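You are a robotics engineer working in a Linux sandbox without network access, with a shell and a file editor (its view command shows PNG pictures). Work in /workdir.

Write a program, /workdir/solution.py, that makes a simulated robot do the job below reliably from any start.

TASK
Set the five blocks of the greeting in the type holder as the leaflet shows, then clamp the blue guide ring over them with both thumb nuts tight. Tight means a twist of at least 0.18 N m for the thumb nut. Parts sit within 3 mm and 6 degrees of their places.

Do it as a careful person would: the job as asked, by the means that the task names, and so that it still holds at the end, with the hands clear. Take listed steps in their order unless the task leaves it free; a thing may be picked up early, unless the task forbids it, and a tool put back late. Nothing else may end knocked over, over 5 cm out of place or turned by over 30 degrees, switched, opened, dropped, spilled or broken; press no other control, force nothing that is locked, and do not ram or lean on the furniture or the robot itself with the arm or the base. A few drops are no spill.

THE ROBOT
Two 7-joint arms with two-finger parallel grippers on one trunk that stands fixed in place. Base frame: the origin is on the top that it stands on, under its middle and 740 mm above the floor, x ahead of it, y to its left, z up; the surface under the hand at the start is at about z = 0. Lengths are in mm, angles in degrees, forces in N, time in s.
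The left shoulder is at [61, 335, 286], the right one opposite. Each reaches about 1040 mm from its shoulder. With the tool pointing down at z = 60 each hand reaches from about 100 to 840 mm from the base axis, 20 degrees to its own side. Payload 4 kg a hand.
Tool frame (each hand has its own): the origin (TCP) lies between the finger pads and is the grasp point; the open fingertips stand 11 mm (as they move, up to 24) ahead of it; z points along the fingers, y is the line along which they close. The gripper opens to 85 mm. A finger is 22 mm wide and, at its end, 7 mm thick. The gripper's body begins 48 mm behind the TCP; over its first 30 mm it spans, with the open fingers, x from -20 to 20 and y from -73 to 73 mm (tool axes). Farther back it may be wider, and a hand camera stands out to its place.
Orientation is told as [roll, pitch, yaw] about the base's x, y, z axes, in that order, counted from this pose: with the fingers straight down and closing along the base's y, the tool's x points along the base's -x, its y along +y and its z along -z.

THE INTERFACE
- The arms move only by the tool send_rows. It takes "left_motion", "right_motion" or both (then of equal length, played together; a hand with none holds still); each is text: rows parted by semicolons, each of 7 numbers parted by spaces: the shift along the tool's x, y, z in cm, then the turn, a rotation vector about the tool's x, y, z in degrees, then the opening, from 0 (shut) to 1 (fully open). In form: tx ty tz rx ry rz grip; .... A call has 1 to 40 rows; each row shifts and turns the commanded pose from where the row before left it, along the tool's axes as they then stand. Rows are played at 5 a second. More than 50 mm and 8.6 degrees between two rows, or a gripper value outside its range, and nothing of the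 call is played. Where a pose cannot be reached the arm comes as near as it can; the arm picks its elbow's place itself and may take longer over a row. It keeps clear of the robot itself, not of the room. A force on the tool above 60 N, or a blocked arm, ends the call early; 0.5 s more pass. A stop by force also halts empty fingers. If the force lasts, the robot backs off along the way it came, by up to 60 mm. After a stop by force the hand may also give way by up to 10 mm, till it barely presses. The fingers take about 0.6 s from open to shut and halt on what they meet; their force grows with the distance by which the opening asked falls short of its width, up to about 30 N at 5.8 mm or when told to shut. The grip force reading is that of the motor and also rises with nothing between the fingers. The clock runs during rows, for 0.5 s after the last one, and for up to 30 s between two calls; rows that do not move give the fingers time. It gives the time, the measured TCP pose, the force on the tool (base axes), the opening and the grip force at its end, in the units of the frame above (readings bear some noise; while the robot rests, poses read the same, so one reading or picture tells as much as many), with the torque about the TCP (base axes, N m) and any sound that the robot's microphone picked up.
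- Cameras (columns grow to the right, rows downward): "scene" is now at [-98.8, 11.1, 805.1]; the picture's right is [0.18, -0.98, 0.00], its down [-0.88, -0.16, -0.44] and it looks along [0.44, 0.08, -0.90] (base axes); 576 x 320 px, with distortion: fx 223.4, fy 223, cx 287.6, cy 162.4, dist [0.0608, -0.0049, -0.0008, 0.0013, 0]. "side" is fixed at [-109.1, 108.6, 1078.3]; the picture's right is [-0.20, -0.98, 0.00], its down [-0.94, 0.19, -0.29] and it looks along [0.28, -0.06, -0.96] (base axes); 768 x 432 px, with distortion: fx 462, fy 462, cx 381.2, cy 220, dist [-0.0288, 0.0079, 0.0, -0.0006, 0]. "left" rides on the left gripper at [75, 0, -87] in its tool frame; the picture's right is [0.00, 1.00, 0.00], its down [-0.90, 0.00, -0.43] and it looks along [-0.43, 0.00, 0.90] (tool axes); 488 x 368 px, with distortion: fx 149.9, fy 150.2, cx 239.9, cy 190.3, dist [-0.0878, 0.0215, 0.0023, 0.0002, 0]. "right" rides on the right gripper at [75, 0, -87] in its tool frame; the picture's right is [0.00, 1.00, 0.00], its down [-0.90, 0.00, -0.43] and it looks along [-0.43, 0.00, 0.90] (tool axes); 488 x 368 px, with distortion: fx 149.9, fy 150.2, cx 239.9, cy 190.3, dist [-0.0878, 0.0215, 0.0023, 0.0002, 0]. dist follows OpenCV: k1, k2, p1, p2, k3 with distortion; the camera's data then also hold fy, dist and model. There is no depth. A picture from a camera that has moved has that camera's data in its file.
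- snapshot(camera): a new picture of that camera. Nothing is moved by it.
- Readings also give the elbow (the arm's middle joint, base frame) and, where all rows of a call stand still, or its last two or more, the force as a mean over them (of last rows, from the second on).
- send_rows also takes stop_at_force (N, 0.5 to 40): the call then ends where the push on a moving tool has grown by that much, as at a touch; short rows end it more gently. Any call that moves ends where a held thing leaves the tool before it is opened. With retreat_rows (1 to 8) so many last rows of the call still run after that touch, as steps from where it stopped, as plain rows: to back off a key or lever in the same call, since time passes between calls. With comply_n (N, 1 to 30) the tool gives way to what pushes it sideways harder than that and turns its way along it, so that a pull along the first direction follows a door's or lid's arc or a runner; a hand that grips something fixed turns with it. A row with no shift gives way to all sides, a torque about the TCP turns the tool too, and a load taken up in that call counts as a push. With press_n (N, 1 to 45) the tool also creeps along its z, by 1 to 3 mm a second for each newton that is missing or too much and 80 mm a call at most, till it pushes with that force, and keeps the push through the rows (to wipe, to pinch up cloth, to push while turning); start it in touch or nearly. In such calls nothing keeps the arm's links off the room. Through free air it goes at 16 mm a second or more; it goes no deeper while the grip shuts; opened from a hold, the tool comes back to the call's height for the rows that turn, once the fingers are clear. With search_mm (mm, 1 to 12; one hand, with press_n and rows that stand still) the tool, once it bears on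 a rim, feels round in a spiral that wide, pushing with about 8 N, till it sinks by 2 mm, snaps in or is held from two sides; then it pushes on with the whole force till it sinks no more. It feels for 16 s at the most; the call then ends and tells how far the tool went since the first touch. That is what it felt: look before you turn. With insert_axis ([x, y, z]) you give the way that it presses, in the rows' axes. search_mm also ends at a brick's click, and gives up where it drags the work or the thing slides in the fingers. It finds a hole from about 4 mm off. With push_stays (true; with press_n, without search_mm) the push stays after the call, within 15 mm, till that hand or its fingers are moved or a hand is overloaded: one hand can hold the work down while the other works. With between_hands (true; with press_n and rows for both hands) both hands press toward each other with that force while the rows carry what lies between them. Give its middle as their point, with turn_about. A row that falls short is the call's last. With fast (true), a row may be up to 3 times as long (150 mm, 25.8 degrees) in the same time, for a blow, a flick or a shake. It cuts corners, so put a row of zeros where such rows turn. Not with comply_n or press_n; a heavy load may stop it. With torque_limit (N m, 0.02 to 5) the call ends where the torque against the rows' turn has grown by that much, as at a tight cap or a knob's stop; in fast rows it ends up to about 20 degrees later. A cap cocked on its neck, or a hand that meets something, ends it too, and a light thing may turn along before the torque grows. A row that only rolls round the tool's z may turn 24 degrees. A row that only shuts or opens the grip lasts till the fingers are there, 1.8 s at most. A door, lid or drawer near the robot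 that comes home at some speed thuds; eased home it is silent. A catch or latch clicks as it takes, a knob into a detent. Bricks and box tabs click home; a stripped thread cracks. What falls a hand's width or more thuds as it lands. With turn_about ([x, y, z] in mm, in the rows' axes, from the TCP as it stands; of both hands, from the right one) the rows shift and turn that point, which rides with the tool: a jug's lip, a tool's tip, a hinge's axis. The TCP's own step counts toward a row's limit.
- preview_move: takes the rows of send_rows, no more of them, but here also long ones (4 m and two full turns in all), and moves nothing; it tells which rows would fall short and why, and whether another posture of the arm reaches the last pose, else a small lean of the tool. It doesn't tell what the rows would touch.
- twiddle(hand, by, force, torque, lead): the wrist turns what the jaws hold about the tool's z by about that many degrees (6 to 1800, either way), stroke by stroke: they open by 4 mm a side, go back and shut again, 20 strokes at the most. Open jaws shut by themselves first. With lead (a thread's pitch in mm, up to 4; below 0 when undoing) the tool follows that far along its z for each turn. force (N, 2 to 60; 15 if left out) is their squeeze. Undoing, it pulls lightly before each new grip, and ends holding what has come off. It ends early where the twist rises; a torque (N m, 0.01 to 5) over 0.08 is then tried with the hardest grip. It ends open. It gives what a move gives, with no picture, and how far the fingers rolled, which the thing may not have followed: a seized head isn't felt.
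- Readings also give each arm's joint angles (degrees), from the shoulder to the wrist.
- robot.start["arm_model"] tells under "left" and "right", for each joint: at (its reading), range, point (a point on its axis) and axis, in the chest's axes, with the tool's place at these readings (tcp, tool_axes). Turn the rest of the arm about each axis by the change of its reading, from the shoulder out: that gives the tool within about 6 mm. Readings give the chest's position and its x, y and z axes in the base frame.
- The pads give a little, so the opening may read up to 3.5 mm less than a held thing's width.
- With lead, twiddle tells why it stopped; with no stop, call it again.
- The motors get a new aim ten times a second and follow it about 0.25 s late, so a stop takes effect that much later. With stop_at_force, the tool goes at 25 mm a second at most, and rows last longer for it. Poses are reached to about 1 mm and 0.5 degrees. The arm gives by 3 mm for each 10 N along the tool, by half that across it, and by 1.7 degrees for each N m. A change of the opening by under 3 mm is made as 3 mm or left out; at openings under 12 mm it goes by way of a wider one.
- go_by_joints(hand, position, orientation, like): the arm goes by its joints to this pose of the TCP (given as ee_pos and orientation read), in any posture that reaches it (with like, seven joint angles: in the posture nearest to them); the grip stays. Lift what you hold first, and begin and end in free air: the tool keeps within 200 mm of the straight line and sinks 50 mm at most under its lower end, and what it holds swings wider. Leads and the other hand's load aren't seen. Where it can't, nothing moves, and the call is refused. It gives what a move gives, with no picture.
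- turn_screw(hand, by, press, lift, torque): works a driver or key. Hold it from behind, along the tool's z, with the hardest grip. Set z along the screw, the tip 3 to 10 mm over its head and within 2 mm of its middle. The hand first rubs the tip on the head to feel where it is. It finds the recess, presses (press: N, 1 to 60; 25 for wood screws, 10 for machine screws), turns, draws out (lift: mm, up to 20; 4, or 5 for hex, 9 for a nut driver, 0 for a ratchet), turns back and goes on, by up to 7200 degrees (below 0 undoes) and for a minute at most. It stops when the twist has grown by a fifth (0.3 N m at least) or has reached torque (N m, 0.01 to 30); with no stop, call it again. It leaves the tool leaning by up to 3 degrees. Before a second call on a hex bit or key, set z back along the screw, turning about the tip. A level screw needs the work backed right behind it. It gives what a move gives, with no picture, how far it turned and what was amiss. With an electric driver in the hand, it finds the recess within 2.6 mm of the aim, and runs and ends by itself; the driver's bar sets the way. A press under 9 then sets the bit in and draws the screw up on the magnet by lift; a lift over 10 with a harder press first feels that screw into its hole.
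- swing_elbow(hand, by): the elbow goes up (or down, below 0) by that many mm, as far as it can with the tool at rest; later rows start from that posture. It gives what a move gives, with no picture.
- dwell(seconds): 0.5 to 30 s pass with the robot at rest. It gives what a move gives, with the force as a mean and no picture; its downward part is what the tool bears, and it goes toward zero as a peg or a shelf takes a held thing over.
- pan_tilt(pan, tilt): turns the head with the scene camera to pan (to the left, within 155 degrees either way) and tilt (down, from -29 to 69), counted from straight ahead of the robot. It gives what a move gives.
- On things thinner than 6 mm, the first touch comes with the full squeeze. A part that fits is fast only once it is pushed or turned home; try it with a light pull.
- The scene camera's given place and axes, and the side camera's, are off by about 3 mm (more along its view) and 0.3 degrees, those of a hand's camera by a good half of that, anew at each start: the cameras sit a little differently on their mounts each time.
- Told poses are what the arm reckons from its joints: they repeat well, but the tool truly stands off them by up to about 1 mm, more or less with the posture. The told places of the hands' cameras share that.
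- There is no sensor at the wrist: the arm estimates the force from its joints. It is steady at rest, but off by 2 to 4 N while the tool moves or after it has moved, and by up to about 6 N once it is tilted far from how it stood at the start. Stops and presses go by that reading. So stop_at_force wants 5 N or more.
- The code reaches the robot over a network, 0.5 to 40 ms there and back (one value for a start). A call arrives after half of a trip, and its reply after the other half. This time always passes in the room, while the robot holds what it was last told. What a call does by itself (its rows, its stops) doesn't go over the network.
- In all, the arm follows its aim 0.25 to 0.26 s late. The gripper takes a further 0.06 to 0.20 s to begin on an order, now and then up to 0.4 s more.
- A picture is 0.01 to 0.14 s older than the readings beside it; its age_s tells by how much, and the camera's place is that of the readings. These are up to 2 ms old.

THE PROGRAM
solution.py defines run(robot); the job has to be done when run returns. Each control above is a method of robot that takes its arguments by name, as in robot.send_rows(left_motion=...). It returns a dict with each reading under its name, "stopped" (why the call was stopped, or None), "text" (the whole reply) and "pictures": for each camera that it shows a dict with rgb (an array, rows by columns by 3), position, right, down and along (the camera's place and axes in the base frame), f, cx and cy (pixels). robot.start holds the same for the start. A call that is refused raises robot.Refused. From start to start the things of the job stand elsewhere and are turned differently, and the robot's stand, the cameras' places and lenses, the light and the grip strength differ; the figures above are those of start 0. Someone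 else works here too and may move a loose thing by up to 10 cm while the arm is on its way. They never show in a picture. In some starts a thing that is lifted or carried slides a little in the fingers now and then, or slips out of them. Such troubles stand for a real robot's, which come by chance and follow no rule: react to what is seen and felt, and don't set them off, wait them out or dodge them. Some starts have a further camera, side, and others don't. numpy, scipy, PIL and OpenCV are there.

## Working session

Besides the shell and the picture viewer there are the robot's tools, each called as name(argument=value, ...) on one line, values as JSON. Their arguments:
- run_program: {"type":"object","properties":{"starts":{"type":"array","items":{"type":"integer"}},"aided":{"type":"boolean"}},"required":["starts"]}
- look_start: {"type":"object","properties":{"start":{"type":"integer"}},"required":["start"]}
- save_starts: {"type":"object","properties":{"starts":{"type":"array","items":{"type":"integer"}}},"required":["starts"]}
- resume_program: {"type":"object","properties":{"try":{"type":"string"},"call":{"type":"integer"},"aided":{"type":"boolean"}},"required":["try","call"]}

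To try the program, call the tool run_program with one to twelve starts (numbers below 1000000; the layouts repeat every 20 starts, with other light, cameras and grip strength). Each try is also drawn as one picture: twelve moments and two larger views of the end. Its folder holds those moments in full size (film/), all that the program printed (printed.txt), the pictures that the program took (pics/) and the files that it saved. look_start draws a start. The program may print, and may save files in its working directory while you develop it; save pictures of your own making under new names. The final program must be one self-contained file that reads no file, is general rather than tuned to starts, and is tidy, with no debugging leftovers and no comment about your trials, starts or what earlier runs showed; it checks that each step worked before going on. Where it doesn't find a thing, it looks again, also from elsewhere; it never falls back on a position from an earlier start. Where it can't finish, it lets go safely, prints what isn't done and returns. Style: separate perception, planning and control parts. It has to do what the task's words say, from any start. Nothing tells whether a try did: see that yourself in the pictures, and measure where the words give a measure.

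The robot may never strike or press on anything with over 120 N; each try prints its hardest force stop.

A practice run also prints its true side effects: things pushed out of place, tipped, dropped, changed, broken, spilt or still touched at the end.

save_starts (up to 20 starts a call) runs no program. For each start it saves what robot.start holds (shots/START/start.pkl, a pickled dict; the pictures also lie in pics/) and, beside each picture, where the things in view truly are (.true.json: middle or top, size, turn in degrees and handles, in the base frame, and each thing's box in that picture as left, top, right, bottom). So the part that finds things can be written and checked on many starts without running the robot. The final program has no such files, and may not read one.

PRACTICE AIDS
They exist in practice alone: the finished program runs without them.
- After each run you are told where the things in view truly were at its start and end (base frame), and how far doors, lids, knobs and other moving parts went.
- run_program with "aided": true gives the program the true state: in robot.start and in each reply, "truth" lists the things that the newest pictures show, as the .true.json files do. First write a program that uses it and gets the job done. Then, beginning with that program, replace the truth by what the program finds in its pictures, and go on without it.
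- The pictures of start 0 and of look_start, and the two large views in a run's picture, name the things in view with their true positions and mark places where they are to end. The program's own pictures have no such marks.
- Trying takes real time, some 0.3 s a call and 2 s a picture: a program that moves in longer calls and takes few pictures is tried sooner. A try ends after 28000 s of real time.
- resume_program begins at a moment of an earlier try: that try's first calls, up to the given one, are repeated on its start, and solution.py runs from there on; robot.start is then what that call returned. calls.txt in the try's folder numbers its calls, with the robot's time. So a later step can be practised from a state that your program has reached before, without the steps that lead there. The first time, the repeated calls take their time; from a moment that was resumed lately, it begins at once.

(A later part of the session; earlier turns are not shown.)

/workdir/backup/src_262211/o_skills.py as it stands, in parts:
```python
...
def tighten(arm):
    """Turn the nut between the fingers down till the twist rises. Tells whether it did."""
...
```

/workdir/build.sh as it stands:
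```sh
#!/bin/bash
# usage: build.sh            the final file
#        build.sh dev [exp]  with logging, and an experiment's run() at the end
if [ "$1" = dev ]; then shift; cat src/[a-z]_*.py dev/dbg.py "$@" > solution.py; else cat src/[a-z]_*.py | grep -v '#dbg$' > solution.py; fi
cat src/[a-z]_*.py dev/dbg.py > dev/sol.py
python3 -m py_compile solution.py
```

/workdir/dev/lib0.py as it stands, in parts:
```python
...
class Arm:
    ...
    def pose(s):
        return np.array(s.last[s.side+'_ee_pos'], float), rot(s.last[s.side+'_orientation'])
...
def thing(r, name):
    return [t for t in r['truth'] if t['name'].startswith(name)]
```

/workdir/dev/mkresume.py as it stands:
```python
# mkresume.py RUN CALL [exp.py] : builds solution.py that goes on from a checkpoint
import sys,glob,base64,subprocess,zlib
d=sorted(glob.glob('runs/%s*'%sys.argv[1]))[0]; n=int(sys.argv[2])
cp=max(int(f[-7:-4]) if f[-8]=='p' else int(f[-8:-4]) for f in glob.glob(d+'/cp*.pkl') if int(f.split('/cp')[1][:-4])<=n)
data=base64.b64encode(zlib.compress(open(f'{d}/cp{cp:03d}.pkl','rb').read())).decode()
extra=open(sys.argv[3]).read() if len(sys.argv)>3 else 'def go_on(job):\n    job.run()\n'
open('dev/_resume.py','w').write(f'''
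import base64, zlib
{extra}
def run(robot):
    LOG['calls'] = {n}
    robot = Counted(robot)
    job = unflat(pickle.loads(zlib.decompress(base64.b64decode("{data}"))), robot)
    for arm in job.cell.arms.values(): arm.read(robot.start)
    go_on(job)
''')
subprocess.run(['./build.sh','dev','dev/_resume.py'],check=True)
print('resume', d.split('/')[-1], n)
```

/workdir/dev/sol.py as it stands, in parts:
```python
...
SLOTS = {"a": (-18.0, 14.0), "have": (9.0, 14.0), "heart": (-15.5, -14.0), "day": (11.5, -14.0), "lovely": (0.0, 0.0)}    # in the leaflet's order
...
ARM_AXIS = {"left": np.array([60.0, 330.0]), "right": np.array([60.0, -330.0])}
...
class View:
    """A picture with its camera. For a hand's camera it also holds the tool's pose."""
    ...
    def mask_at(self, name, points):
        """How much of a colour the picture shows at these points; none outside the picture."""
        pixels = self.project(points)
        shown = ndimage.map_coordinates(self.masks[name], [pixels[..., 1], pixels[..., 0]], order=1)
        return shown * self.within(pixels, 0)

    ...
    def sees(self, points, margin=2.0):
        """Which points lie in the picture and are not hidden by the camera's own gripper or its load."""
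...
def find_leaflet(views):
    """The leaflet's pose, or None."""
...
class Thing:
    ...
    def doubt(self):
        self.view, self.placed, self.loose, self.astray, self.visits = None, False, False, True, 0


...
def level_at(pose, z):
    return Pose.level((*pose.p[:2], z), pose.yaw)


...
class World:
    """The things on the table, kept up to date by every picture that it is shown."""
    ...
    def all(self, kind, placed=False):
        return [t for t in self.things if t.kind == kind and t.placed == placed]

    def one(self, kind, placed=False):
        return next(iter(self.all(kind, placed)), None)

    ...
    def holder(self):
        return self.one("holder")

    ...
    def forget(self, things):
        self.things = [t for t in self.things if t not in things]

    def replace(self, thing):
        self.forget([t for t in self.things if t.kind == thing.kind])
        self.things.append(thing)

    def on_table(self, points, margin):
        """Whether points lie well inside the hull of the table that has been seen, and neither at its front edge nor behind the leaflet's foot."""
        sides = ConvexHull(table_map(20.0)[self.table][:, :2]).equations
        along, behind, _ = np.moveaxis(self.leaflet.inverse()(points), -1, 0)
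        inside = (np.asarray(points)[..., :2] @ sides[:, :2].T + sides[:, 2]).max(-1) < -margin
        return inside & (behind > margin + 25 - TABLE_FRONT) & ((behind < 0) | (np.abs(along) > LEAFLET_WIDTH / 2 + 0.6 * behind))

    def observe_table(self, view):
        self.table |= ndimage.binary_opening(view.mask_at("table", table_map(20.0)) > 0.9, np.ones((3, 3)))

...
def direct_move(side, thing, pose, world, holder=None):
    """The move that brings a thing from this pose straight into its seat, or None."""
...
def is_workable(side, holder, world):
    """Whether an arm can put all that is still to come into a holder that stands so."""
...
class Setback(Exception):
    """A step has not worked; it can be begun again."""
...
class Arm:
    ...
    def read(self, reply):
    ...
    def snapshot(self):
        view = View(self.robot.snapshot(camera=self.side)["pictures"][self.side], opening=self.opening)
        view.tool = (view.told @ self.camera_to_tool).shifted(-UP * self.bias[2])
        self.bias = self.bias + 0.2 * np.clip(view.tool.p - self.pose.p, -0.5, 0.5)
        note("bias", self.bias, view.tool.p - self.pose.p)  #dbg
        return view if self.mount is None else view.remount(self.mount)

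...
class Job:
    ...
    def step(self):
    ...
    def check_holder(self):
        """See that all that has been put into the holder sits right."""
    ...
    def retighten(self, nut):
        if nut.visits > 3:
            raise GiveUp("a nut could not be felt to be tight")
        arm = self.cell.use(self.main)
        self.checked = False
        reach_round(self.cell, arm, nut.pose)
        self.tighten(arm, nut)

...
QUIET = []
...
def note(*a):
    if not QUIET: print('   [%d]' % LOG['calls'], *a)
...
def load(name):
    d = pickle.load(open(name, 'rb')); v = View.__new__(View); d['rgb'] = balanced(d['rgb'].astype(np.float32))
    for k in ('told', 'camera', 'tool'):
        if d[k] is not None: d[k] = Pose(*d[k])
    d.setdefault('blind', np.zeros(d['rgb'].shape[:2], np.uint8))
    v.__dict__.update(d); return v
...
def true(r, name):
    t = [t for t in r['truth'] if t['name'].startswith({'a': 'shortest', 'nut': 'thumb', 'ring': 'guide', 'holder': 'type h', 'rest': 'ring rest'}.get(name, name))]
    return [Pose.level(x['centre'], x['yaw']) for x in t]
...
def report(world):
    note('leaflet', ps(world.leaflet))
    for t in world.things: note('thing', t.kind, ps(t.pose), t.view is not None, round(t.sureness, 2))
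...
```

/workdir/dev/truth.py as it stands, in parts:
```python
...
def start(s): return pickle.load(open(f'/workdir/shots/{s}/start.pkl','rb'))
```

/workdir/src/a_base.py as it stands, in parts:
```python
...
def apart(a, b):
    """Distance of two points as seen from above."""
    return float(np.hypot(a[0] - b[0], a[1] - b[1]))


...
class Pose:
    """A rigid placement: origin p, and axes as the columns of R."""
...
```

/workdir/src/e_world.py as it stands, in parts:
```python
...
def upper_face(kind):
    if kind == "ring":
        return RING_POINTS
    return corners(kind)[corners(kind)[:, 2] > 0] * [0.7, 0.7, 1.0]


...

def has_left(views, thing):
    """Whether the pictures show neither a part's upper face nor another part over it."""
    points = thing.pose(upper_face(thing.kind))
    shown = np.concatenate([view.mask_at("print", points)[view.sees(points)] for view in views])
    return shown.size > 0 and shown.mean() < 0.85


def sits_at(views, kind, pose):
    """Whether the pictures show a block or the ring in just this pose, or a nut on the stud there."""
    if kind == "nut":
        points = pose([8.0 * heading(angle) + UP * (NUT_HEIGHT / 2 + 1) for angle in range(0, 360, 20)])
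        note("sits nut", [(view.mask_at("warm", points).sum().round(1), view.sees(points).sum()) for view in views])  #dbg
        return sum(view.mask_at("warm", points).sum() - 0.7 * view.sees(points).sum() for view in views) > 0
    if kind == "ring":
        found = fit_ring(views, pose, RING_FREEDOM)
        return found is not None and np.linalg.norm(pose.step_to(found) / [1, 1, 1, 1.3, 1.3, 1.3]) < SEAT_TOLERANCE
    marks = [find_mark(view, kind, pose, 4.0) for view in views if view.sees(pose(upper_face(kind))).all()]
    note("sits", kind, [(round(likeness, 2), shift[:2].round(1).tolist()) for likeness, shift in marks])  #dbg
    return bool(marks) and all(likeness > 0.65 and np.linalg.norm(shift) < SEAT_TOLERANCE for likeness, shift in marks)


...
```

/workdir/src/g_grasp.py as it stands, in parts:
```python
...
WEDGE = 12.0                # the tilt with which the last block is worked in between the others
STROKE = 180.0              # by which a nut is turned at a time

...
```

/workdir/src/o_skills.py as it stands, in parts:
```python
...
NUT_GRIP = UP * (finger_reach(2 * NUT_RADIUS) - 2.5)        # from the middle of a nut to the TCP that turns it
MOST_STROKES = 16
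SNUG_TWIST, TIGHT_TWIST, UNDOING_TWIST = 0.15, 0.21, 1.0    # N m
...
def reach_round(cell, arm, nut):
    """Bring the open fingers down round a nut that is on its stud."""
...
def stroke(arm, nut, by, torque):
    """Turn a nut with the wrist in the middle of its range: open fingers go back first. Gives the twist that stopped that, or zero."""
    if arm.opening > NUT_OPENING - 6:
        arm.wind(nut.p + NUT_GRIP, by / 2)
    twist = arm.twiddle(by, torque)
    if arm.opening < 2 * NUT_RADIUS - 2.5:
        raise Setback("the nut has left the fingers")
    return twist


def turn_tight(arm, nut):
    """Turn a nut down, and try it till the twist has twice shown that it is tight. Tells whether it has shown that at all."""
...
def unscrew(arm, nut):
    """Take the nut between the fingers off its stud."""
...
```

```bash
cd /workdir; python3 - <<'E'
def sub(f,a,b):
    s=open(f).read(); assert s.count(a)==1,(f,a,s.count(a)); open(f,'w').write(s.replace(a,b))
sub('src/o_skills.py','''        raise Setback("the nut has left the fingers")
    return twist
''','''        raise Setback("the nut has left the fingers")
    if arm.stopped and not twist and by > 0:
        raise Setback(arm.stopped)
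    return twist
''')
E
cat > dev/e53.py <<'E'
def state(arm, tag):
    r = arm.robot.snapshot(camera='scene'); r2 = arm.robot.snapshot(camera=arm.side)
    tr = {t['name'] + str(np.round(np.array(t['centre'][:2]) / 50)): t for t in r['truth'] + r2['truth']}.values()
    print(tag, 'tool', arm.pose.p.round(1), 'w', arm.opening, 'q', arm.joints.round(), 'el', arm.elbow.round(),
          [(t['centre'], t['yaw']) for t in tr if 'holder' in t['name'] or 'nut' in t['name']])
def go_on(job):
    arm = job.cell.arms[job.main]; arm.load = None; arm.aim, arm.asked_opening = arm.pose, arm.opening
    w = job.world
    state(arm, 'start'); report(w)
    r = arm.robot.snapshot(camera='scene')
    there = [np.array(t['centre']) for t in r['truth'] if 'nut' in t['name'] and t['centre'][2] < 20]
    w.forget([t for t in w.all('nut') if all(apart(t.pose.p, c) > 20 for c in there)])
    nut = Thing('nut', Pose((*arm.pose.p[:2], 38.5)), placed=True, loose=True); w.things.append(nut)
    job.tighten(arm, nut)
    state(arm, 'tightened'); print('loose', nut.loose)
    nut.loose = True
    job.check_holder()
    job.retighten(nut)
    state(arm, 'retightened'); print('loose', nut.loose)
    nut.doubt()
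    job.step(); report(w)
    nut = w.one('nut', placed=True)
    reach_round(job.cell, arm, nut.pose)
    unscrew(arm, nut.pose)
    w.forget([nut])
    state(arm, 'unscrewed')
    job.run()
E
python3 dev/mkresume.py 029_start25 364 dev/e53.py
```

```text
resume 029_start25 364
```

resume_program(try="029_start25", call=364, aided=true)

```text
start 25: the program ran to its end; ended at 1657 s after 258 calls; force stops 0; side effects: none; picture: runs/033_start25/film.png
truly, at the start (base frame, mm): type holder middle [443.0, 293.0, 22.0], turned 44.0 degrees; have type block middle [593.0, 215.0, 12.0], turned -72.0 degrees; shortest type block middle [502.0, 183.0, 12.0], turned 175.0 degrees; day type block middle [421.0, 64.0, 12.0], turned 110.0 degrees; heart type block middle [410.0, 403.0, 12.0], turned -74.0 degrees; lovely type block middle [446.0, 454.0, 12.0], turned 55.0 degrees; guide ring middle [308.0, -29.0, 15.0], turned -131.0 degrees; thumb nut middle [212.0, 198.0, 8.0], turned 158.0 degrees; thumb nut middle [304.0, 81.0, 8.0], turned -38.0 degrees; ring rest middle [308.0, -29.0, 6.0], turned -131.0 degrees; leaflet middle [609.0, 13.0, 133.0], turned -135.0 degrees
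truly, at the end (base frame, mm): type holder middle [444.0, 293.0, 22.0], turned 44.0 degrees; have type block middle [440.0, 309.0, 18.0], turned 44.0 degrees; shortest type block middle [421.0, 290.0, 18.0], turned 44.0 degrees; day type block middle [462.0, 290.0, 18.0], turned 44.0 degrees; heart type block middle [442.0, 271.0, 18.0], turned 44.0 degrees; lovely type block middle [444.0, 293.0, 18.0], turned 44.0 degrees; guide ring middle [444.0, 293.0, 28.0], turned 45.0 degrees; thumb nut middle [401.0, 251.0, 38.0], turned -137.0 degrees; thumb nut middle [487.0, 335.0, 38.0], turned 86.0 degrees
5]
   [583] bias [-0.59  0.17  1.01] [0.01 0.29 0.17]
   [583] view [400. 252.  74.]
   [583] likeness 0.95
   [583] in hand nut [0.01 0.22 0.   0.   0.   0.  ]
   [585] peck [0. 0.] [-0.3  0.2  5.8 -0.2 -0.1 -0. ]
   [586] twiddle [399.41 251.77  64.1 ] 38.4 1423.9 ['fingers rolled: 180.0', 'strokes: 2'] [ 11.  34.  33. 123. -34.  33. -74.]
   [588] twiddle [399.51 251.87  59.3 ] 38.4 1439.3 ['fingers rolled: 180.0', 'strokes: 2'] [  8.  34.  28. 123. -30.  30. -60.]
   [590] twiddle [399.41 250.97  59.8 ] 38.4 1454.2 ['fingers rolled: 180.0', 'strokes: 2'] [  7.  33.  28. 123. -30.  30. -60.]
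   [592] twiddle [399.81 251.47  59.3 ] 38.4 1469.0 ['fingers rolled: 180.0', 'strokes: 2'] [  7.  34.  28. 123. -30.  31. -60.]
   [594] twiddle [399.41 250.97  59.7 ] 38.4 1483.8 ['fingers rolled: 180.0', 'strokes: 2'] [  8.  33.  28. 123. -30.  30. -60.]
   [596] twiddle [399.51 250.97  59.4 ] 38.4 1498.5 ['fingers rolled: 180.0', 'strokes: 2'] [  7.  33.  27. 123. -30.  30. -60.]
   [598] twiddle [399.91 250.97  59.2 ] 38.4 1513.3 ['fingers rolled: 180.0', 'strokes: 2'] [  7.  33.  27. 123. -30.  30. -60.]
   [600] twiddle [399.91 251.57  60.4 ] 38.4 1527.8 ['fingers rolled: 180.0', 'strokes: 2'] [  7.  33.  28. 123. -30.  31. -60.]
   [602] twiddle [399.61 250.67  59.2 ] 37.9 1542.5 ['fingers rolled: 180.0', 'strokes: 2'] [  7.  34.  28. 123. -30.  30. -60.]
   [604] twiddle [399.21 250.77  59.4 ] 38.4 1557.3 ['fingers rolled: 180.0', 'strokes: 2'] [  8.  34.  28. 123. -30.  30. -60.]
   [606] twiddle [399.31 250.77  59.7 ] 38.4 1572.5 ['fingers rolled: 180.0', 'strokes: 2'] [  7.  33.  27. 123. -30.  30. -60.]
   [608] twiddle [399.41 250.57  59.1 ] 38.4 1587.2 ['fingers rolled: 180.0', 'strokes: 2'] [  7.  34.  27. 123. -30.  30. -60.]
   [610] STOP the twist at the wrist rose to the torque asked for
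   [610] twiddle [400.01 252.17  60.2 ] 37.9 1604.3 ['fingers rolled: 2.0', 'strokes: 2'] [-27.  30. -19. 124.  22.  28.  59.]
   [612] STOP the twist at the wrist rose to the torque asked for
   [612] twiddle [399.71 251.07  59.6 ] 38.4 1628.6 ['fingers rolled: 61.0', 'strokes: 4'] [ -5.  30.  10. 124. -11.  27. -15.]
   [614] STOP the twist at the wrist rose to the torque asked for
   [614] twiddle [400.21 251.27  60.5 ] 38.4 1642.6 ['fingers rolled: 2.0', 'strokes: 2'] [-19.  30.  -8. 124.  10.  27.  31.]
   [619] pressed -0.3
== checkpoint 620 [] real 1940
== checkpoint 620 [] real 1940
Done: the greeting is set, and the ring is clamped with both nuts tight.
```

```bash
cd /workdir; grep -vE "bias|view |track|holder fit|likeness|identify" runs/033_start25/printed.txt | cut -c1-230 | head -130
```

```text
start tool [485.6 334.7  60.9] w 37.9 q [  35.   51.   56.  107.  -53.   53. -165.] el [319. 521. 557.] [([444.0, 293.0, 22.0], 44.0), ([212.0, 198.0, 8.0], 158.0), ([487.0, 334.0, 39.0], -16.0)]
   [366] leaflet [545.04  74.33   0.  ] yaw -135.55 tilt 0.00
   [366] thing holder [442.8  292.23  -0.04] yaw 43.78 tilt 0.01 True 0.0
   [366] thing nut [301.62  81.83   7.5 ] yaw 0.00 tilt 0.01 True 0.0
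   [366] thing rest [306.83 -28.43   0.  ] yaw -130.63 tilt 0.00 False 0.0
   [366] thing nut [211.11 197.95   7.49] yaw -0.00 tilt 0.00 True 0.0
   [366] thing a [420.12 289.89  17.46] yaw 43.78 tilt 0.01 False 0.0
   [366] thing have [439.62 308.57  17.46] yaw 43.78 tilt 0.01 False 0.0
   [366] thing heart [441.3  271.4   17.46] yaw 43.78 tilt 0.01 False 0.0
   [366] thing day [460.79 290.08  17.46] yaw 43.78 tilt 0.01 False 0.0
   [366] thing lovely [442.8  292.23  17.46] yaw 43.78 tilt 0.01 False 0.0
   [366] thing ring [442.81 292.23  30.96] yaw 43.78 tilt 0.01 False 0.0
   [369] twiddle [485.59 333.46  59.7 ] 38.4 650.4 ['fingers rolled: 180.0', 'strokes: 2'] [ 18.  39.  25. 108. -25.  38. -67.]
   [371] STOP the twist at the wrist rose to the torque asked for
   [371] twiddle [486.29 333.86  58.5 ] 37.9 672.8 ['fingers rolled: 143.0', 'strokes: 3'] [  5.  36.   7. 109.  -7.  35. -17.]
   [373] STOP the twist at the wrist rose to the torque asked for
   [373] twiddle [485.89 334.16  60.3 ] 38.4 687.5 ['fingers rolled: 11.0', 'strokes: 2'] [ -5.  36.  -8. 109.   7.  35.  20.]
   [375] STOP the twist at the wrist rose to the torque asked for
   [375] twiddle [485.59 334.26  59.8 ] 39.1 701.2 ['fingers rolled: 17.0', 'strokes: 2'] [ -4.  36.  -7. 110.   7.  35.  19.]
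   [381] pressed -0.3
tightened tool [485.8 334.6  77.8] w 0.0 q [ -4.  34.  -7. 109.   7.  38.  19.] el [293. 317. 636.] [([444.0, 293.0, 22.0], 44.0), ([212.0, 198.0, 8.0], 158.0), ([487.0, 335.0, 38.0], -19.0)]
loose False
   [391] sits nut [(np.float32(18.0), np.int64(18)), (np.float32(18.0), np.int64(18))]
   [397] STOP the twist at the wrist rose to the torque asked for
   [397] twiddle [485.54 336.06  60.4 ] 38.4 742.4 ['fingers rolled: 1.0', 'strokes: 2'] [-16.  37. -25. 110.  24.  38.  63.]
   [399] twiddle [485.34 334.66  59.3 ] 38.4 752.4 ['fingers rolled: 90.0', 'strokes: 2'] [  9.  37.  12. 109. -12.  35. -34.]
   [401] STOP the twist at the wrist rose to the torque asked for
   [401] twiddle [485.34 334.26  59.8 ] 38.4 767.6 ['fingers rolled: 21.0', 'strokes: 2'] [ -3.  36.  -5. 109.   6.  35.  12.]
   [403] STOP the twist at the wrist rose to the torque asked for
   [403] twiddle [485.44 334.56  59.8 ] 38.4 782.2 ['fingers rolled: 21.0', 'strokes: 2'] [ -3.  36.  -6. 109.   6.  35.  13.]
   [409] pressed -0.3
retightened tool [485.2 335.5  77.6] w 0.0 q [ -3.  34.  -6. 109.   6.  38.  13.] el [294. 322. 636.] [([443.0, 293.0, 22.0], 44.0), ([212.0, 198.0, 8.0], 158.0), ([487.0, 335.0, 38.0], -23.0)]
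loose False
   [412] hint nut [485. 335.  38.] 0 0.0 True
   [425] stray nut 479 flat 0.960 [485.6  334.81  38.98] yaw -100.42 tilt 0.00 free 0.977 [486.09 335.45  39.13] yaw -59.10 tilt 18.21
   [425] stray purity 0.91
   [425] found nut [485.73 334.54  38.22] yaw 43.76 tilt 0.00 True False
   [431] sits nut [(np.float32(18.0), np.int64(17)), (np.float32(18.0), np.int64(0))]
   [431] leaflet [544.14  75.24   0.  ] yaw -135.82 tilt 0.00
   [431] thing holder [442.52 292.73   0.18] yaw 43.81 tilt 0.00 True 0.0
   [431] thing rest [306.83 -28.43   0.  ] yaw -130.63 tilt 0.00 False 0.0
   [431] thing nut [211.11 197.95   7.49] yaw -0.00 tilt 0.00 True 0.0
   [431] thing a [419.84 290.37  17.68] yaw 43.81 tilt 0.00 False 0.0
   [431] thing have [439.33 309.06  17.68] yaw 43.81 tilt 0.00 False 0.0
   [431] thing heart [441.03 271.89  17.68] yaw 43.81 tilt 0.00 False 0.0
   [431] thing day [460.52 290.59  17.68] yaw 43.81 tilt 0.00 False 0.0
   [431] thing lovely [442.53 292.73  17.68] yaw 43.81 tilt 0.00 False 0.0
   [431] thing ring [442.53 292.73  31.18] yaw 43.81 tilt 0.00 False 0.0
   [431] thing nut [485.82 334.26  38.68] yaw 43.81 tilt 0.00 False 0.0
   [437] twiddle [485.66 334.91  59.8 ] 38.4 839.8 ['fingers rolled: -180.0', 'strokes: 2'] [-17.  37. -26. 110.  25.  38.  66.]
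   [439] twiddle [485.46 334.51  60.  ] 38.4 857.3 ['fingers rolled: -180.0', 'strokes: 2'] [-17.  37. -26. 110.  25.  38.  66.]
   [441] twiddle [485.76 335.41  60.5 ] 38.4 874.5 ['fingers rolled: -180.0', 'strokes: 2'] [-17.  37. -26. 110.  25.  38.  67.]
   [443] twiddle [485.66 334.71  61.1 ] 38.4 891.7 ['fingers rolled: -180.0', 'strokes: 2'] [-17.  37. -25. 110.  25.  38.  67.]
   [445] twiddle [485.56 334.61  61.4 ] 38.4 908.9 ['fingers rolled: -180.0', 'strokes: 2'] [-17.  37. -25. 110.  24.  38.  67.]
   [447] twiddle [485.26 335.01  60.5 ] 38.4 926.1 ['fingers rolled: -180.0', 'strokes: 2'] [-16.  37. -25. 110.  25.  38.  67.]
   [449] twiddle [485.76 335.31  61.6 ] 37.9 943.3 ['fingers rolled: -180.0', 'strokes: 2'] [-16.  37. -25. 110.  24.  38.  67.]
   [451] twiddle [485.36 335.11  60.6 ] 37.9 960.2 ['fingers rolled: -180.0', 'strokes: 2'] [-16.  37. -25. 110.  25.  38.  67.]
   [453] twiddle [485.36 335.01  60.8 ] 37.9 977.4 ['fingers rolled: -180.0', 'strokes: 2'] [-16.  37. -25. 110.  25.  38.  67.]
   [455] twiddle [485.66 335.21  60.4 ] 37.9 994.3 ['fingers rolled: -180.0', 'strokes: 2'] [-16.  37. -25. 110.  24.  38.  67.]
   [457] twiddle [485.36 335.51  61.5 ] 37.9 1011.5 ['fingers rolled: -180.0', 'strokes: 2'] [-16.  37. -25. 110.  25.  38.  67.]
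   [459] twiddle [485.26 335.11  60.6 ] 37.9 1028.7 ['fingers rolled: -180.0', 'strokes: 2'] [-16.  37. -25. 110.  24.  38.  67.]
   [461] STOP it has come off its thread and is still held
   [461] twiddle [484.56 335.31  65.2 ] 25.2 1043.8 ['fingers rolled: -180.0', 'strokes: 2'] [-16.  37. -25. 110.  24.  39.  67.]
unscrewed tool [484.5 335.3  65.2] w 25.2 q [-16.  37. -25. 110.  24.  39.  67.] el [305. 264. 622.] [([443.0, 294.0, 22.0], 44.0), ([212.0, 198.0, 8.0], 158.0), ([486.0, 335.0, 49.0], 135.0)]
== checkpoint 464 ['nut'] real 938
   [470] set down nut -2.7
   [472] hint nut [540. 380.   5.] 0 0.0 True
   [485] stray nut 657 flat 1.068 [539.75 380.19   8.02] yaw -71.72 tilt 0.00 free 1.081 [540.43 379.86   8.13] yaw 136.03 tilt 16.74
   [485] stray purity 1.00
   [485] found nut [540.03 380.18   7.5 ] yaw -71.72 tilt 0.00 False False
   [485] move nut left True False 0 from [540.03 380.18   7.5 ] yaw -71.72 tilt 0.00 to [485.82 334.26  38.68] yaw -1.19 tilt 0.00 tool [540.03 380.18  27.95] yaw 3.28 tilt 180.00 25.8
   [492] grip nut 25.2 [ 0.2 -0.   0.4  0.1 -0.2 -0.1]
   [493] in hand nut [ 0.34  0.12  0.   -0.   -0.    0.  ]
   [497] in hand nut [ 0.09 -0.44  0.   -0.   -0.    0.  ]
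   [504] settle [-0.5   0.47 -0.21  0.25  0.13 -0.21]
   [505] in hand nut [ 0.05 -0.22  0.    0.   -0.   -0.  ]
   [508] peck [0. 0.] [ 0.1  0.3  6.1 -0.2 -0.   0.2]
   [509] twiddle [485.45 335.2   64.8 ] 38.4 1119.7 ['fingers rolled: 180.0', 'strokes: 2'] [ 21.  39.  30. 108. -29.  40. -80.]
   [511] twiddle [485.35 335.3   58.5 ] 38.4 1135.0 ['fingers rolled: 180.0', 'strokes: 2'] [ 18.  39.  24. 109. -25.  37. -67.]
   [513] twiddle [485.55 334.8   60.3 ] 38.4 1149.5 ['fingers rolled: 180.0', 'strokes: 2'] [ 18.  39.  25. 108. -25.  38. -67.]
   [515] twiddle [485.35 335.3   58.9 ] 38.4 1164.3 ['fingers rolled: 180.0', 'strokes: 2'] [ 18.  39.  24. 109. -25.  37. -67.]
   [517] twiddle [485.55 334.8   58.9 ] 38.4 1179.3 ['fingers rolled: 180.0', 'strokes: 2'] [ 17.  39.  24. 108. -25.  38. -67.]
   [519] twiddle [485.35 335.    59.7 ] 38.4 1194.0 ['fingers rolled: 180.0', 'strokes: 2'] [ 18.  39.  24. 109. -25.  38. -67.]
   [521] twiddle [485.65 333.8   59.3 ] 38.4 1208.8 ['fingers rolled: 180.0', 'strokes: 2'] [ 17.  39.  24. 109. -25.  38. -67.]
   [523] twiddle [485.55 335.    60.4 ] 38.9 1223.5 ['fingers rolled: 180.0', 'strokes: 2'] [ 18.  39.  25. 108. -25.  38. -68.]
   [525] twiddle [485.55 334.5   59.2 ] 38.4 1238.3 ['fingers rolled: 180.0', 'strokes: 2'] [ 18.  39.  25. 108. -25.  38. -67.]
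   [527] twiddle [485.25 334.7   59.1 ] 38.9 1253.0 ['fingers rolled: 180.0', 'strokes: 2'] [ 17.  39.  24. 109. -25.  38. -66.]
   [529] twiddle [485.65 334.8   59.3 ] 38.9 1267.8 ['fingers rolled: 180.0', 'strokes: 2'] [ 18.  39.  25. 108. -25.  38. -67.]
   [531] twiddle [485.55 334.5   60.1 ] 38.9 1282.9 ['fingers rolled: 180.0', 'strokes: 2'] [ 18.  39.  25. 108. -25.  38. -67.]
   [533] STOP the twist at the wrist rose to the torque asked for
   [533] twiddle [485.85 336.2   59.5 ] 38.4 1299.8 ['fingers rolled: 2.0', 'strokes: 2'] [-14.  37. -22. 110.  22.  37.  58.]
   [535] twiddle [485.65 335.9   59.6 ] 38.4 1326.3 ['fingers rolled: 90.0', 'strokes: 4'] [ 10.  37.  14. 109. -14.  36. -38.]
   [537] STOP the twist at the wrist rose to the torque asked for
   [537] twiddle [485.55 335.3   59.5 ] 38.4 1341.6 ['fingers rolled: 2.0', 'strokes: 2'] [ -7.  36. -11. 110.  11.  35.  28.]
   [539] STOP the twist at the wrist rose to the torque asked for
   [539] twiddle [484.65 334.5   59.8 ] 38.4 1354.4 ['fingers rolled: 2.0', 'strokes: 2'] [ -7.  36. -11. 110.  11.  35.  28.]
   [545] pressed -0.2
== checkpoint 546 ['nut'] real 1451
== checkpoint 546 ['nut'] real 1451
   [546] move nut left False False 0 from [211.11 197.95   7.49] yaw -0.00 tilt 0.00 to [340.  200.    7.5] yaw 0.00 tilt 0.00 tool [215.43 195.46  28.71] yaw -30.00 tilt 168.00 25.8
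   [553] grip nut 25.6 [ 0.2 -0.5 -0.3  0.2 -0.1  0.3]
   [559] set down nut -0.2
== checkpoint 561 ['nut'] real 1487
   [561] hint holder [442. 294.  -0.] 0 0.0 False
   [565] hint nut [340. 200.   8.] 0 0.0 False
   [568] move nut left True False 0 from [340.28 199.84   7.5 ] yaw 0.20 tilt 0.00 to [399.24 251.84  38.48] yaw 88.79 tilt 0.02 tool [340.28 199.84  27.95] yaw -29.80 tilt 180.00 25.8
   [575] grip nut 25.6 [-0.   0.2 -0.2  0.   0.1  0. ]
   [576] in hand nut [-0.22  0.01  0.   -0.   -0.   -0.  ]
   [580] in hand nut [ 0.24 -0.37  0.   -0.    0.    0.  ]
   [582] settle [0.08 0.19 0.47 0.14 0.03 0.05]
   [583] in hand nut [0.01 0.22 0.   0.   0.   0.  ]
   [585] peck [0. 0.] [-0.3  0.2  5.8 -0.2 -0.1 -0. ]
   [586] twiddle [399.41 251.77  64.1 ] 38.4 1423.9 ['fingers rolled: 180.0', 'strokes: 2'] [ 11.  34.  33. 123. -34.  33. -74.]
   [588] twiddle [399.51 251.87  59.3 ] 38.4 1439.3 ['fingers rolled: 180.0', 'strokes: 2'] [  8.  34.  28. 123. -30.  30. -60.]
   [590] twiddle [399.41 250.97  59.8 ] 38.4 1454.2 ['fingers rolled: 180.0', 'strokes: 2'] [  7.  33.  28. 123. -30.  30. -60.]
   [592] twiddle [399.81 251.47  59.3 ] 38.4 1469.0 ['fingers rolled: 180.0', 'strokes: 2'] [  7.  34.  28. 123. -30.  31. -60.]
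   [594] twiddle [399.41 250.97  59.7 ] 38.4 1483.8 ['fingers rolled: 180.0', 'strokes: 2'] [  8.  33.  28. 123. -30.  30. -60.]
   [596] twiddle [399.51 250.97  59.4 ] 38.4 1498.5 ['fingers rolled: 180.0', 'strokes: 2'] [  7.  33.  27. 123. -30.  30. -60.]
   [598] twiddle [399.91 250.97  59.2 ] 38.4 1513.3 ['fingers rolled: 180.0', 'strokes: 2'] [  7.  33.  27. 123. -30.  30. -60.]
   [600] twiddle [399.91 251.57  60.4 ] 38.4 1527.8 ['fingers rolled: 180.0', 'strokes: 2'] [  7.  33.  28. 123. -30.  31. -60.]
   [602] twiddle [399.61 250.67  59.2 ] 37.9 1542.5 ['fingers rolled: 180.0', 'strokes: 2'] [  7.  34.  28. 123. -30.  30. -60.]
   [604] twiddle [399.21 250.77  59.4 ] 38.4 1557.3 ['fingers rolled: 180.0', 'strokes: 2'] [  8.  34.  28. 123. -30.  30. -60.]
   [606] twiddle [399.31 250.77  59.7 ] 38.4 1572.5 ['fingers rolled: 180.0', 'strokes: 2'] [  7.  33.  27. 123. -30.  30. -60.]
   [608] twiddle [399.41 250.57  59.1 ] 38.4 1587.2 ['fingers rolled: 180.0', 'strokes: 2'] [  7.  34.  27. 123. -30.  30. -60.]
   [610] STOP the twist at the wrist rose to the torque asked for
   [610] twiddle [400.01 252.17  60.2 ] 37.9 1604.3 ['fingers rolled: 2.0', 'strokes: 2'] [-27.  30. -19. 124.  22.  28.  59.]
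   [612] STOP the twist at the wrist rose to the torque asked for
   [612] twiddle [399.71 251.07  59.6 ] 38.4 1628.6 ['fingers rolled: 61.0', 'strokes: 4'] [ -5.  30.  10. 124. -11.  27. -15.]
   [614] STOP the twist at the wrist rose to the torque asked for
   [614] twiddle [400.21 251.27  60.5 ] 38.4 1642.6 ['fingers rolled: 2.0', 'strokes: 2'] [-19.  30.  -8. 124.  10.  27.  31.]
```

```bash
cd /workdir; python3 - <<'E'
def sub(f,a,b):
    s=open(f).read(); assert s.count(a)==1,(f,a,s.count(a)); open(f,'w').write(s.replace(a,b))
sub('src/g_grasp.py','STROKE = 180.0 ','STROKE = 150.0 ')
sub('src/o_skills.py','MOST_STROKES = 16','MOST_STROKES = 19')
sub('src/e_world.py','''        note("sits nut", [(view.mask_at("warm", points).sum().round(1), view.sees(points).sum()) for view in views])  #dbg
        return sum(view.mask_at("warm", points).sum() - 0.7 * view.sees(points).sum() for view in views) > 0
''','''        return colour_share(views, "warm", points) > 0.7
''')
sub('src/e_world.py','''def has_left(views, thing):
    """Whether the pictures show neither a part's upper face nor another part over it."""
    points = thing.pose(upper_face(thing.kind))
    shown = np.concatenate([view.mask_at("print", points)[view.sees(points)] for view in views])
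    return shown.size > 0 and shown.mean() < 0.85
''','''def colour_share(views, colour, points):
    """The share of the points in sight at which the pictures show a colour; 1 with none in sight."""
    shown = np.concatenate([view.mask_at(colour, points)[view.sees(points)] for view in views])
    return shown.mean() if shown.size else 1.0


def has_left(views, thing):
    """Whether the pictures show neither a part's upper face nor another part over it."""
    return colour_share(views, "print", thing.pose(upper_face(thing.kind))) < 0.85
''')
E
./build.sh dev; ls dev/*.py | tr '\n' ' '; cat dev/plan*.py 2>/dev/null | head -50
```

```text
dev/_resume.py dev/dbg.py dev/e30.py dev/e40.py dev/e41.py dev/e50.py dev/e51.py dev/e52.py dev/e53.py dev/exp3.py dev/exp4.py dev/exp5.py dev/exp6.py dev/exp7.py dev/exp8.py dev/exp9.py dev/exp_short.py dev/expc.py dev/geo.py dev/geo2.py dev/lib0.py dev/mkglyph.py dev/mkresume.py dev/pairs.py dev/ph.py dev/pv.py dev/pz.py dev/rp.py dev/sol.py dev/t1.py dev/t10.py dev/t11.py dev/t12.py dev/t13.py dev/t14.py dev/t15.py dev/t16.py dev/t17.py dev/t18.py dev/t19.py dev/t2.py dev/t20.py dev/t21.py dev/t22.py dev/t23.py dev/t24.py dev/t25.py dev/t26.py dev/t27.py dev/t28.py dev/t29.py dev/t3.py dev/t30.py dev/t31.py dev/t32.py dev/t4.py dev/t5.py dev/t6.py dev/t7.py dev/t8.py dev/t9.py dev/tab.py dev/tdepth.py dev/tmap.py dev/truth.py dev/tw.py dev/vis.py 
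```

```bash
cd /workdir; cat > dev/t33.py <<'E'
import sys,glob,json; sys.path.insert(0,'dev')
from sol import *
import sol
QUIET.append(1)
for s in range(20):
    T={}
    for f in glob.glob('shots/%d/pics/*.true.json'%s):
        j=json.load(open(f)); j=j if isinstance(j,list) else j.get('things',j)
        for t in j: T[(t['name'],tuple(t['centre']))]=t
    st=pickle.load(open('shots/%d/start.pkl'%s,'rb'))
    views=[View(p) for p in st['pictures'].values()]
    w=World(find_leaflet(views))
    for v in views: w.observe_table(v)
    r={'truth':list(T.values())}
    for kind,z in [('holder',0),('ring',18),('rest',0),('nut',7.5)]+[(k,11.5) for k in SLOTS]:
        for p in true(r,kind): w.things.append(Thing(kind,level_at(p,z),views[0]))
    if not w.holder: print(s,'no holder'); continue
    h=w.holder.pose
    out=[]
    for side in ARM_AXIS:
        out.append((side,is_workable(side,h,w),[bool(direct_move(side,t,t.pose,w)) for t in w.all('nut')]))
    print(s,out,'off table:',[t.kind for t in w.things if not w.on_table(t.pose.p,15.0)])
E
python3 dev/t33.py
```

```text
0 [('left', False, [True, True]), ('right', True, [True, True])] off table: []
1 [('left', True, [True, True]), ('right', True, [True, True])] off table: []
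2 [('left', True, [True, True]), ('right', False, [True, False])] off table: []
3 [('left', False, [True, False]), ('right', True, [True, True])] off table: []
4 [('left', True, [False, True]), ('right', False, [False, False])] off table: []
5 [('left', True, [False, True]), ('right', False, [True, True])] off table: []
6 [('left', True, [True, True]), ('right', True, [True, False])] off table: []
7 [('left', True, [True, True]), ('right', False, [False, False])] off table: []
8 [('left', False, [False, True]), ('right', True, [True, True])] off table: []
9 [('left', False, [True, False]), ('right', True, [True, True])] off table: []
10 [('left', True, [True, False]), ('right', False, [False, False])] off table: []
11 [('left', True, [False, False]), ('right', False, [True, True])] off table: []
12 [('left', True, [False, False]), ('right', False, [True, True])] off table: []
13 [('left', True, [True, False]), ('right', True, [True, True])] off table: []
14 [('left', False, [False, False]), ('right', True, [False, False])] off table: []
15 [('left', True, [False, True]), ('right', True, [True, True])] off table: []
16 [('left', False, [True, True]), ('right', False, [False, False])] off table: []
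17 [('left', True, [True, True]), ('right', False, [False, False])] off table: []
18 [('left', True, [True, True]), ('right', False, [True, True])] off table: []
19 [('left', False, [False, False]), ('right', True, [True, True])] off table: []
```

run_program(starts=[30,31,32,33,34,35,36,37,38,39,40,41], aided=false)

```text
start 30: the program ran to its end; ended at 951 s after 418 calls; force stops 0; side effects: none; picture: runs/034_start30/film.png
truly, at the start (base frame, mm): type holder middle [427.0, 444.0, 22.0], turned -159.0 degrees; have type block middle [497.0, 190.0, 12.0], turned 129.0 degrees; shortest type block middle [508.0, 345.0, 12.0], turned -19.0 degrees; day type block middle [589.0, 413.0, 12.0], turned -42.0 degrees; heart type block middle [568.0, 314.0, 12.0], turned 128.0 degrees; lovely type block middle [422.0, 232.0, 12.0], turned 167.0 degrees; guide ring middle [193.0, -7.0, 15.0], turned -146.0 degrees; thumb nut middle [344.0, 63.0, 8.0], turned -170.0 degrees; thumb nut middle [270.0, 271.0, 8.0], turned 15.0 degrees; leaflet middle [612.0, 19.0, 133.0], turned -134.0 degrees; ring rest middle [193.0, -7.0, 6.0], turned -146.0 degrees
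truly, at the end (base frame, mm): type holder middle [427.0, 445.0, 22.0], turned -159.0 degrees; have type block middle [429.0, 461.0, 18.0], turned 21.0 degrees; shortest type block middle [404.0, 451.0, 18.0], turned 21.0 degrees; day type block middle [443.0, 435.0, 18.0], turned 21.0 degrees; heart type block middle [417.0, 425.0, 18.0], turned 21.0 degrees; lovely type block middle [427.0, 445.0, 18.0], turned 21.0 degrees; guide ring middle [426.0, 445.0, 28.0], turned 21.0 degrees; thumb nut middle [482.0, 466.0, 38.0], turned -89.0 degrees; thumb nut middle [371.0, 423.0, 38.0], turned 56.0 degrees
3.79  64.2 ] 38.4 707.9 ['fingers rolled: 150.0', 'strokes: 2'] [ 35.  30.  24. 127. -27.  27. -74.]
   [377] twiddle [371.62 424.49  59.9 ] 38.0 722.1 ['fingers rolled: 150.0', 'strokes: 2'] [ 29.  30.  17. 128. -20.  25. -55.]
   [379] twiddle [372.32 423.59  59.3 ] 38.0 735.6 ['fingers rolled: 150.0', 'strokes: 2'] [ 30.  30.  17. 127. -20.  25. -55.]
   [381] twiddle [372.12 423.59  59.7 ] 38.0 749.2 ['fingers rolled: 150.0', 'strokes: 2'] [ 30.  30.  17. 128. -20.  25. -55.]
   [383] twiddle [372.32 423.59  59.8 ] 38.0 762.9 ['fingers rolled: 150.0', 'strokes: 2'] [ 30.  30.  17. 128. -20.  25. -55.]
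   [385] twiddle [372.32 423.19  59.8 ] 38.0 776.5 ['fingers rolled: 150.0', 'strokes: 2'] [ 30.  30.  17. 128. -20.  25. -55.]
   [387] twiddle [372.02 423.99  59.2 ] 38.0 790.0 ['fingers rolled: 150.0', 'strokes: 2'] [ 29.  30.  17. 128. -20.  25. -54.]
   [389] twiddle [372.12 423.79  59.6 ] 38.0 803.6 ['fingers rolled: 150.0', 'strokes: 2'] [ 30.  30.  17. 128. -20.  25. -55.]
   [391] twiddle [372.42 423.19  59.7 ] 38.4 817.2 ['fingers rolled: 150.0', 'strokes: 2'] [ 30.  30.  17. 128. -20.  25. -55.]
   [393] twiddle [372.12 423.49  59.6 ] 38.4 830.8 ['fingers rolled: 150.0', 'strokes: 2'] [ 30.  30.  17. 128. -20.  25. -54.]
   [395] twiddle [372.12 423.49  60.4 ] 38.4 844.6 ['fingers rolled: 150.0', 'strokes: 2'] [ 30.  30.  18. 128. -20.  25. -55.]
   [397] twiddle [372.32 422.99  59.8 ] 38.4 858.2 ['fingers rolled: 150.0', 'strokes: 2'] [ 30.  30.  17. 128. -20.  25. -55.]
   [399] twiddle [371.92 423.49  59.6 ] 38.4 871.9 ['fingers rolled: 150.0', 'strokes: 2'] [ 29.  30.  17. 128. -20.  25. -54.]
   [401] twiddle [372.42 422.79  59.5 ] 38.4 885.4 ['fingers rolled: 150.0', 'strokes: 2'] [ 30.  30.  17. 128. -20.  25. -54.]
   [403] STOP the twist at the wrist rose to the torque asked for
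   [403] twiddle [371.22 423.59  60.4 ] 38.4 904.2 ['fingers rolled: 70.0', 'strokes: 3'] [ 15.  28.  -3. 128.   4.  24.  -3.]
   [405] STOP the twist at the wrist rose to the torque asked for
   [405] twiddle [372.52 424.29  60.4 ] 38.4 917.9 ['fingers rolled: 11.0', 'strokes: 2'] [ 10.  28. -10. 128.  11.  24.  12.]
   [407] STOP the twist at the wrist rose to the torque asked for
   [407] twiddle [371.52 423.79  60.2 ] 39.1 931.3 ['fingers rolled: 2.0', 'strokes: 2'] [ 10.  28.  -9. 128.  11.  24.  12.]
   [413] pressed -0.3
== checkpoint 414 [] real 1907
== checkpoint 414 [] real 1907
Done: the greeting is set, and the ring is clamped with both nuts tight.

start 31: the program ran to its end; ended at 950 s after 419 calls; force stops 0; side effects: none; picture: runs/034_start31/film.png
truly, at the start (base frame, mm): type holder middle [433.0, 255.0, 22.0], turned 75.0 degrees; have type block middle [380.0, 497.0, 12.0], turned -74.0 degrees; shortest type block middle [426.0, 440.0, 12.0], turned -16.0 degrees; day type block middle [573.0, 347.0, 12.0], turned -169.0 degrees; heart type block middle [395.0, 393.0, 12.0], turned 168.0 degrees; lovely type block middle [309.0, 534.0, 12.0], turned -3.0 degrees; guide ring middle [275.0, 107.0, 15.0], turned -174.0 degrees; thumb nut middle [206.0, 300.0, 8.0], turned -136.0 degrees; thumb nut middle [179.0, 178.0, 8.0], turned 112.0 degrees; ring rest middle [275.0, 107.0, 6.0], turned -174.0 degrees; leaflet middle [667.0, 180.0, 133.0], turned -140.0 degrees
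truly, at the end (base frame, mm): type holder middle [432.0, 255.0, 22.0], turned 75.0 degrees; have type block middle [421.0, 268.0, 18.0], turned 75.0 degrees; shortest type block middle [414.0, 241.0, 18.0], turned 75.0 degrees; day type block middle [450.0, 263.0, 18.0], turned 75.0 degrees; heart type block middle [442.0, 236.0, 18.0], turned 75.0 degrees; lovely type block middle [432.0, 255.0, 18.0], turned 75.0 degrees; guide ring middle [432.0, 255.0, 28.0], turned -105.0 degrees; thumb nut middle [417.0, 197.0, 38.0], turned -124.0 degrees; thumb nut middle [448.0, 313.0, 38.0], turned 156.0 degrees
12.99  64.3 ] 38.4 711.6 ['fingers rolled: 150.0', 'strokes: 2'] [ 24.  39.  39. 115. -39.  39. -66.]
   [379] twiddle [447.99 313.19  59.3 ] 38.4 725.8 ['fingers rolled: 150.0', 'strokes: 2'] [ 16.  36.  26. 116. -27.  34. -49.]
   [381] twiddle [447.89 313.09  60.  ] 38.4 739.4 ['fingers rolled: 150.0', 'strokes: 2'] [ 14.  36.  24. 116. -25.  34. -51.]
   [383] twiddle [447.69 313.99  59.7 ] 38.4 753.0 ['fingers rolled: 150.0', 'strokes: 2'] [ 14.  35.  23. 116. -24.  33. -52.]
   [385] twiddle [447.69 313.49  59.7 ] 38.4 766.3 ['fingers rolled: 150.0', 'strokes: 2'] [ 14.  35.  23. 116. -24.  33. -52.]
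   [387] twiddle [447.39 313.49  59.9 ] 38.4 779.9 ['fingers rolled: 150.0', 'strokes: 2'] [ 14.  35.  22. 116. -24.  33. -52.]
   [389] twiddle [447.59 313.79  59.6 ] 38.0 793.2 ['fingers rolled: 150.0', 'strokes: 2'] [ 14.  35.  22. 116. -24.  33. -52.]
   [391] twiddle [447.59 313.99  59.  ] 38.0 806.8 ['fingers rolled: 150.0', 'strokes: 2'] [ 13.  35.  22. 116. -23.  33. -52.]
   [393] twiddle [447.79 313.69  60.1 ] 38.4 820.4 ['fingers rolled: 150.0', 'strokes: 2'] [ 14.  35.  22. 116. -23.  33. -53.]
   [395] twiddle [448.09 313.09  59.4 ] 38.0 834.1 ['fingers rolled: 150.0', 'strokes: 2'] [ 13.  35.  22. 116. -23.  33. -53.]
   [397] twiddle [447.99 313.89  60.1 ] 38.4 847.7 ['fingers rolled: 150.0', 'strokes: 2'] [ 13.  35.  22. 116. -23.  34. -53.]
   [399] twiddle [448.09 313.39  59.6 ] 38.4 861.3 ['fingers rolled: 150.0', 'strokes: 2'] [ 13.  35.  22. 116. -23.  33. -53.]
   [401] twiddle [448.19 313.79  59.3 ] 38.4 874.9 ['fingers rolled: 150.0', 'strokes: 2'] [ 13.  35.  22. 116. -23.  33. -53.]
   [403] twiddle [448.49 312.99  59.5 ] 38.4 888.5 ['fingers rolled: 150.0', 'strokes: 2'] [ 13.  35.  22. 116. -23.  33. -53.]
   [405] STOP the twist at the wrist rose to the torque asked for
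   [405] twiddle [448.19 313.29  59.2 ] 38.0 907.1 ['fingers rolled: 70.0', 'strokes: 3'] [ -2.  33.   1. 117.  -0.  30.   1.]
   [407] STOP the twist at the wrist rose to the torque asked for
   [407] twiddle [448.49 313.59  59.9 ] 38.0 920.6 ['fingers rolled: 8.0', 'strokes: 2'] [ -7.  33.  -6. 117.   6.  31.  17.]
   [409] STOP the twist at the wrist rose to the torque asked for
   [409] twiddle [447.39 312.99  59.9 ] 39.1 934.3 ['fingers rolled: 1.0', 'strokes: 2'] [ -7.  33.  -6. 117.   6.  30.  17.]
   [414] pressed -0.2
== checkpoint 415 [] real 1799
== checkpoint 415 [] real 1799
Done: the greeting is set, and the ring is clamped with both nuts tight.

start 32: the program ran to its end; ended at 654 s after 442 calls; force stops 0; side effects: none; picture: runs/034_start32/film.png
truly, at the start (base frame, mm): type holder middle [390.0, 240.0, 22.0], turned -140.0 degrees; have type block middle [342.0, 349.0, 12.0], turned 0.0 degrees; shortest type block middle [572.0, 253.0, 12.0], turned -113.0 degrees; day type block middle [552.0, 343.0, 12.0], turned 61.0 degrees; heart type block middle [442.0, 172.0, 12.0], turned 142.0 degrees; lovely type block middle [236.0, 228.0, 12.0], turned 51.0 degrees; guide ring middle [238.0, 22.0, 15.0], turned -124.0 degrees; thumb nut middle [269.0, 184.0, 8.0], turned 5.0 degrees; thumb nut middle [94.0, 197.0, 8.0], turned 23.0 degrees; leaflet middle [534.0, 29.0, 133.0], turned -133.0 degrees; ring rest middle [238.0, 22.0, 6.0], turned -124.0 degrees
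truly, at the end (base frame, mm): type holder middle [390.0, 240.0, 22.0], turned -140.0 degrees; have type block middle [388.0, 257.0, 18.0], turned 40.0 degrees; shortest type block middle [366.0, 239.0, 18.0], turned 40.0 degrees; day type block middle [408.0, 237.0, 18.0], turned 40.0 degrees; heart type block middle [387.0, 219.0, 18.0], turned 40.0 degrees; lovely type block middle [390.0, 240.0, 18.0], turned 40.0 degrees; guide ring middle [390.0, 240.0, 28.0], turned 41.0 degrees; thumb nut middle [299.0, 139.0, 8.0], turned 6.0 degrees; thumb nut middle [94.0, 197.0, 8.0], turned 23.0 degrees; ring rest middle [238.0, 22.0, 6.0], turned -124.0 degrees; leaflet middle [534.0, 29.0, 133.0], turned -133.0 degrees; slotted disc middle [-383.0, -188.0, 42.0], turned -135.0 degrees; slotted disc middle [-344.0, -227.0, 42.0], turned -135.0 degrees
track nut [-0.2  0.5 -0. ] 0.062
   [374] bias [0.72 0.03 0.98] [-0.04  0.22 -0.17]
   [374] view [232.  39.  66.]
   [374] track nut [-0.1 -0.5  0. ] 0.072
   [377] bias [0.72 0.05 0.99] [0.03 0.1  0.05]
   [377] view [231.  22.  67.]
   [380] elbow [153. 153. 656.] [203.  179.2 651. ] [-48.1  30.   18.8 124.9 -19.5  27.8 -91.5]
   [381] bias [0.7  0.02 0.98] [-0.11 -0.13 -0.04]
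   [381] view [216.  30.  65.]
   [386] bias [0.71 0.05 0.99] [0.02 0.14 0.05]
   [386] view [676. 494.  65.]
   [389] bias [0.69 0.03 1.02] [-0.07 -0.1   0.14]
   [389] view [554. 356.  65.]
   [392] bias [0.72 0.03 1.06] [0.14 0.01 0.22]
   [392] view [436. 216.  64.]
   [392] track nut [ 0.5 -0.5  0. ] 0.064
   [395] bias [0.67 0.07 1.08] [-0.23  0.17  0.1 ]
   [395] view [321.  66.  64.]
   [398] bias [0.6  0.05 1.04] [-0.38 -0.11 -0.2 ]
   [398] view [199. -87.  66.]
   [405] bias [ 0.04 -0.57  0.31] [-0.14  0.41 -0.19]
   [405] view [43. 57. 76.]
   [412] bias [0.57 0.11 1.06] [-0.16  0.32  0.1 ]
   [412] view [239. 173.  65.]
   [412] track nut [-0.8  1.2  0. ] 0.078
   [412] identify [ 93. 198.  12.] 672 [('a', 0.192), ('nut', 0.066)]
   [415] bias [0.54 0.12 1.09] [-0.14  0.07  0.14]
   [415] view [318. 329.  65.]
   [418] bias [0.6  0.08 1.09] [ 0.3  -0.2  -0.02]
   [418] view [421. 470.  64.]
   [421] bias [0.64 0.09 1.13] [0.21 0.06 0.21]
   [421] view [545. 607.  64.]
   [424] bias [0.61 0.1  1.13] [-0.14  0.03 -0.  ]
   [424] view [412. 717.  65.]
   [427] bias [0.63 0.07 1.07] [ 0.09 -0.14 -0.27]
   [427] view [283. 579.  65.]
   [432] bias [ 0.02 -0.6   0.37] [-0.14 -0.14  0.32]
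   [432] view [219. 358.  66.]
   [432] holder fit [ 40.67 301.95  -0.09] yaw 56.21 tilt 0.00 0.24 20 10
   [432] no way to [ 40.75 242.63 172.92] yaw -137.89 tilt 150.00
   [438] bias [0.63 0.06 1.07] [ 0.02 -0.07 -0.01]
   [438] view [ 34. 244.  76.]
   [438] track nut [1.1 0.9 0. ] 0.073
   [441] elbow [-13. 193. 677.] [ 29.9 169.  673. ] [-102.6   23.2   19.4  141.7  -24.7   17.8  -72.6]
   [442] bias [0.59 0.07 1.04] [-0.22  0.05 -0.17]
   [442] view [-55. 117.  65.]
   [442] no way to [ -6.85 709.15 470.  ] yaw 10.00 tilt 180.00
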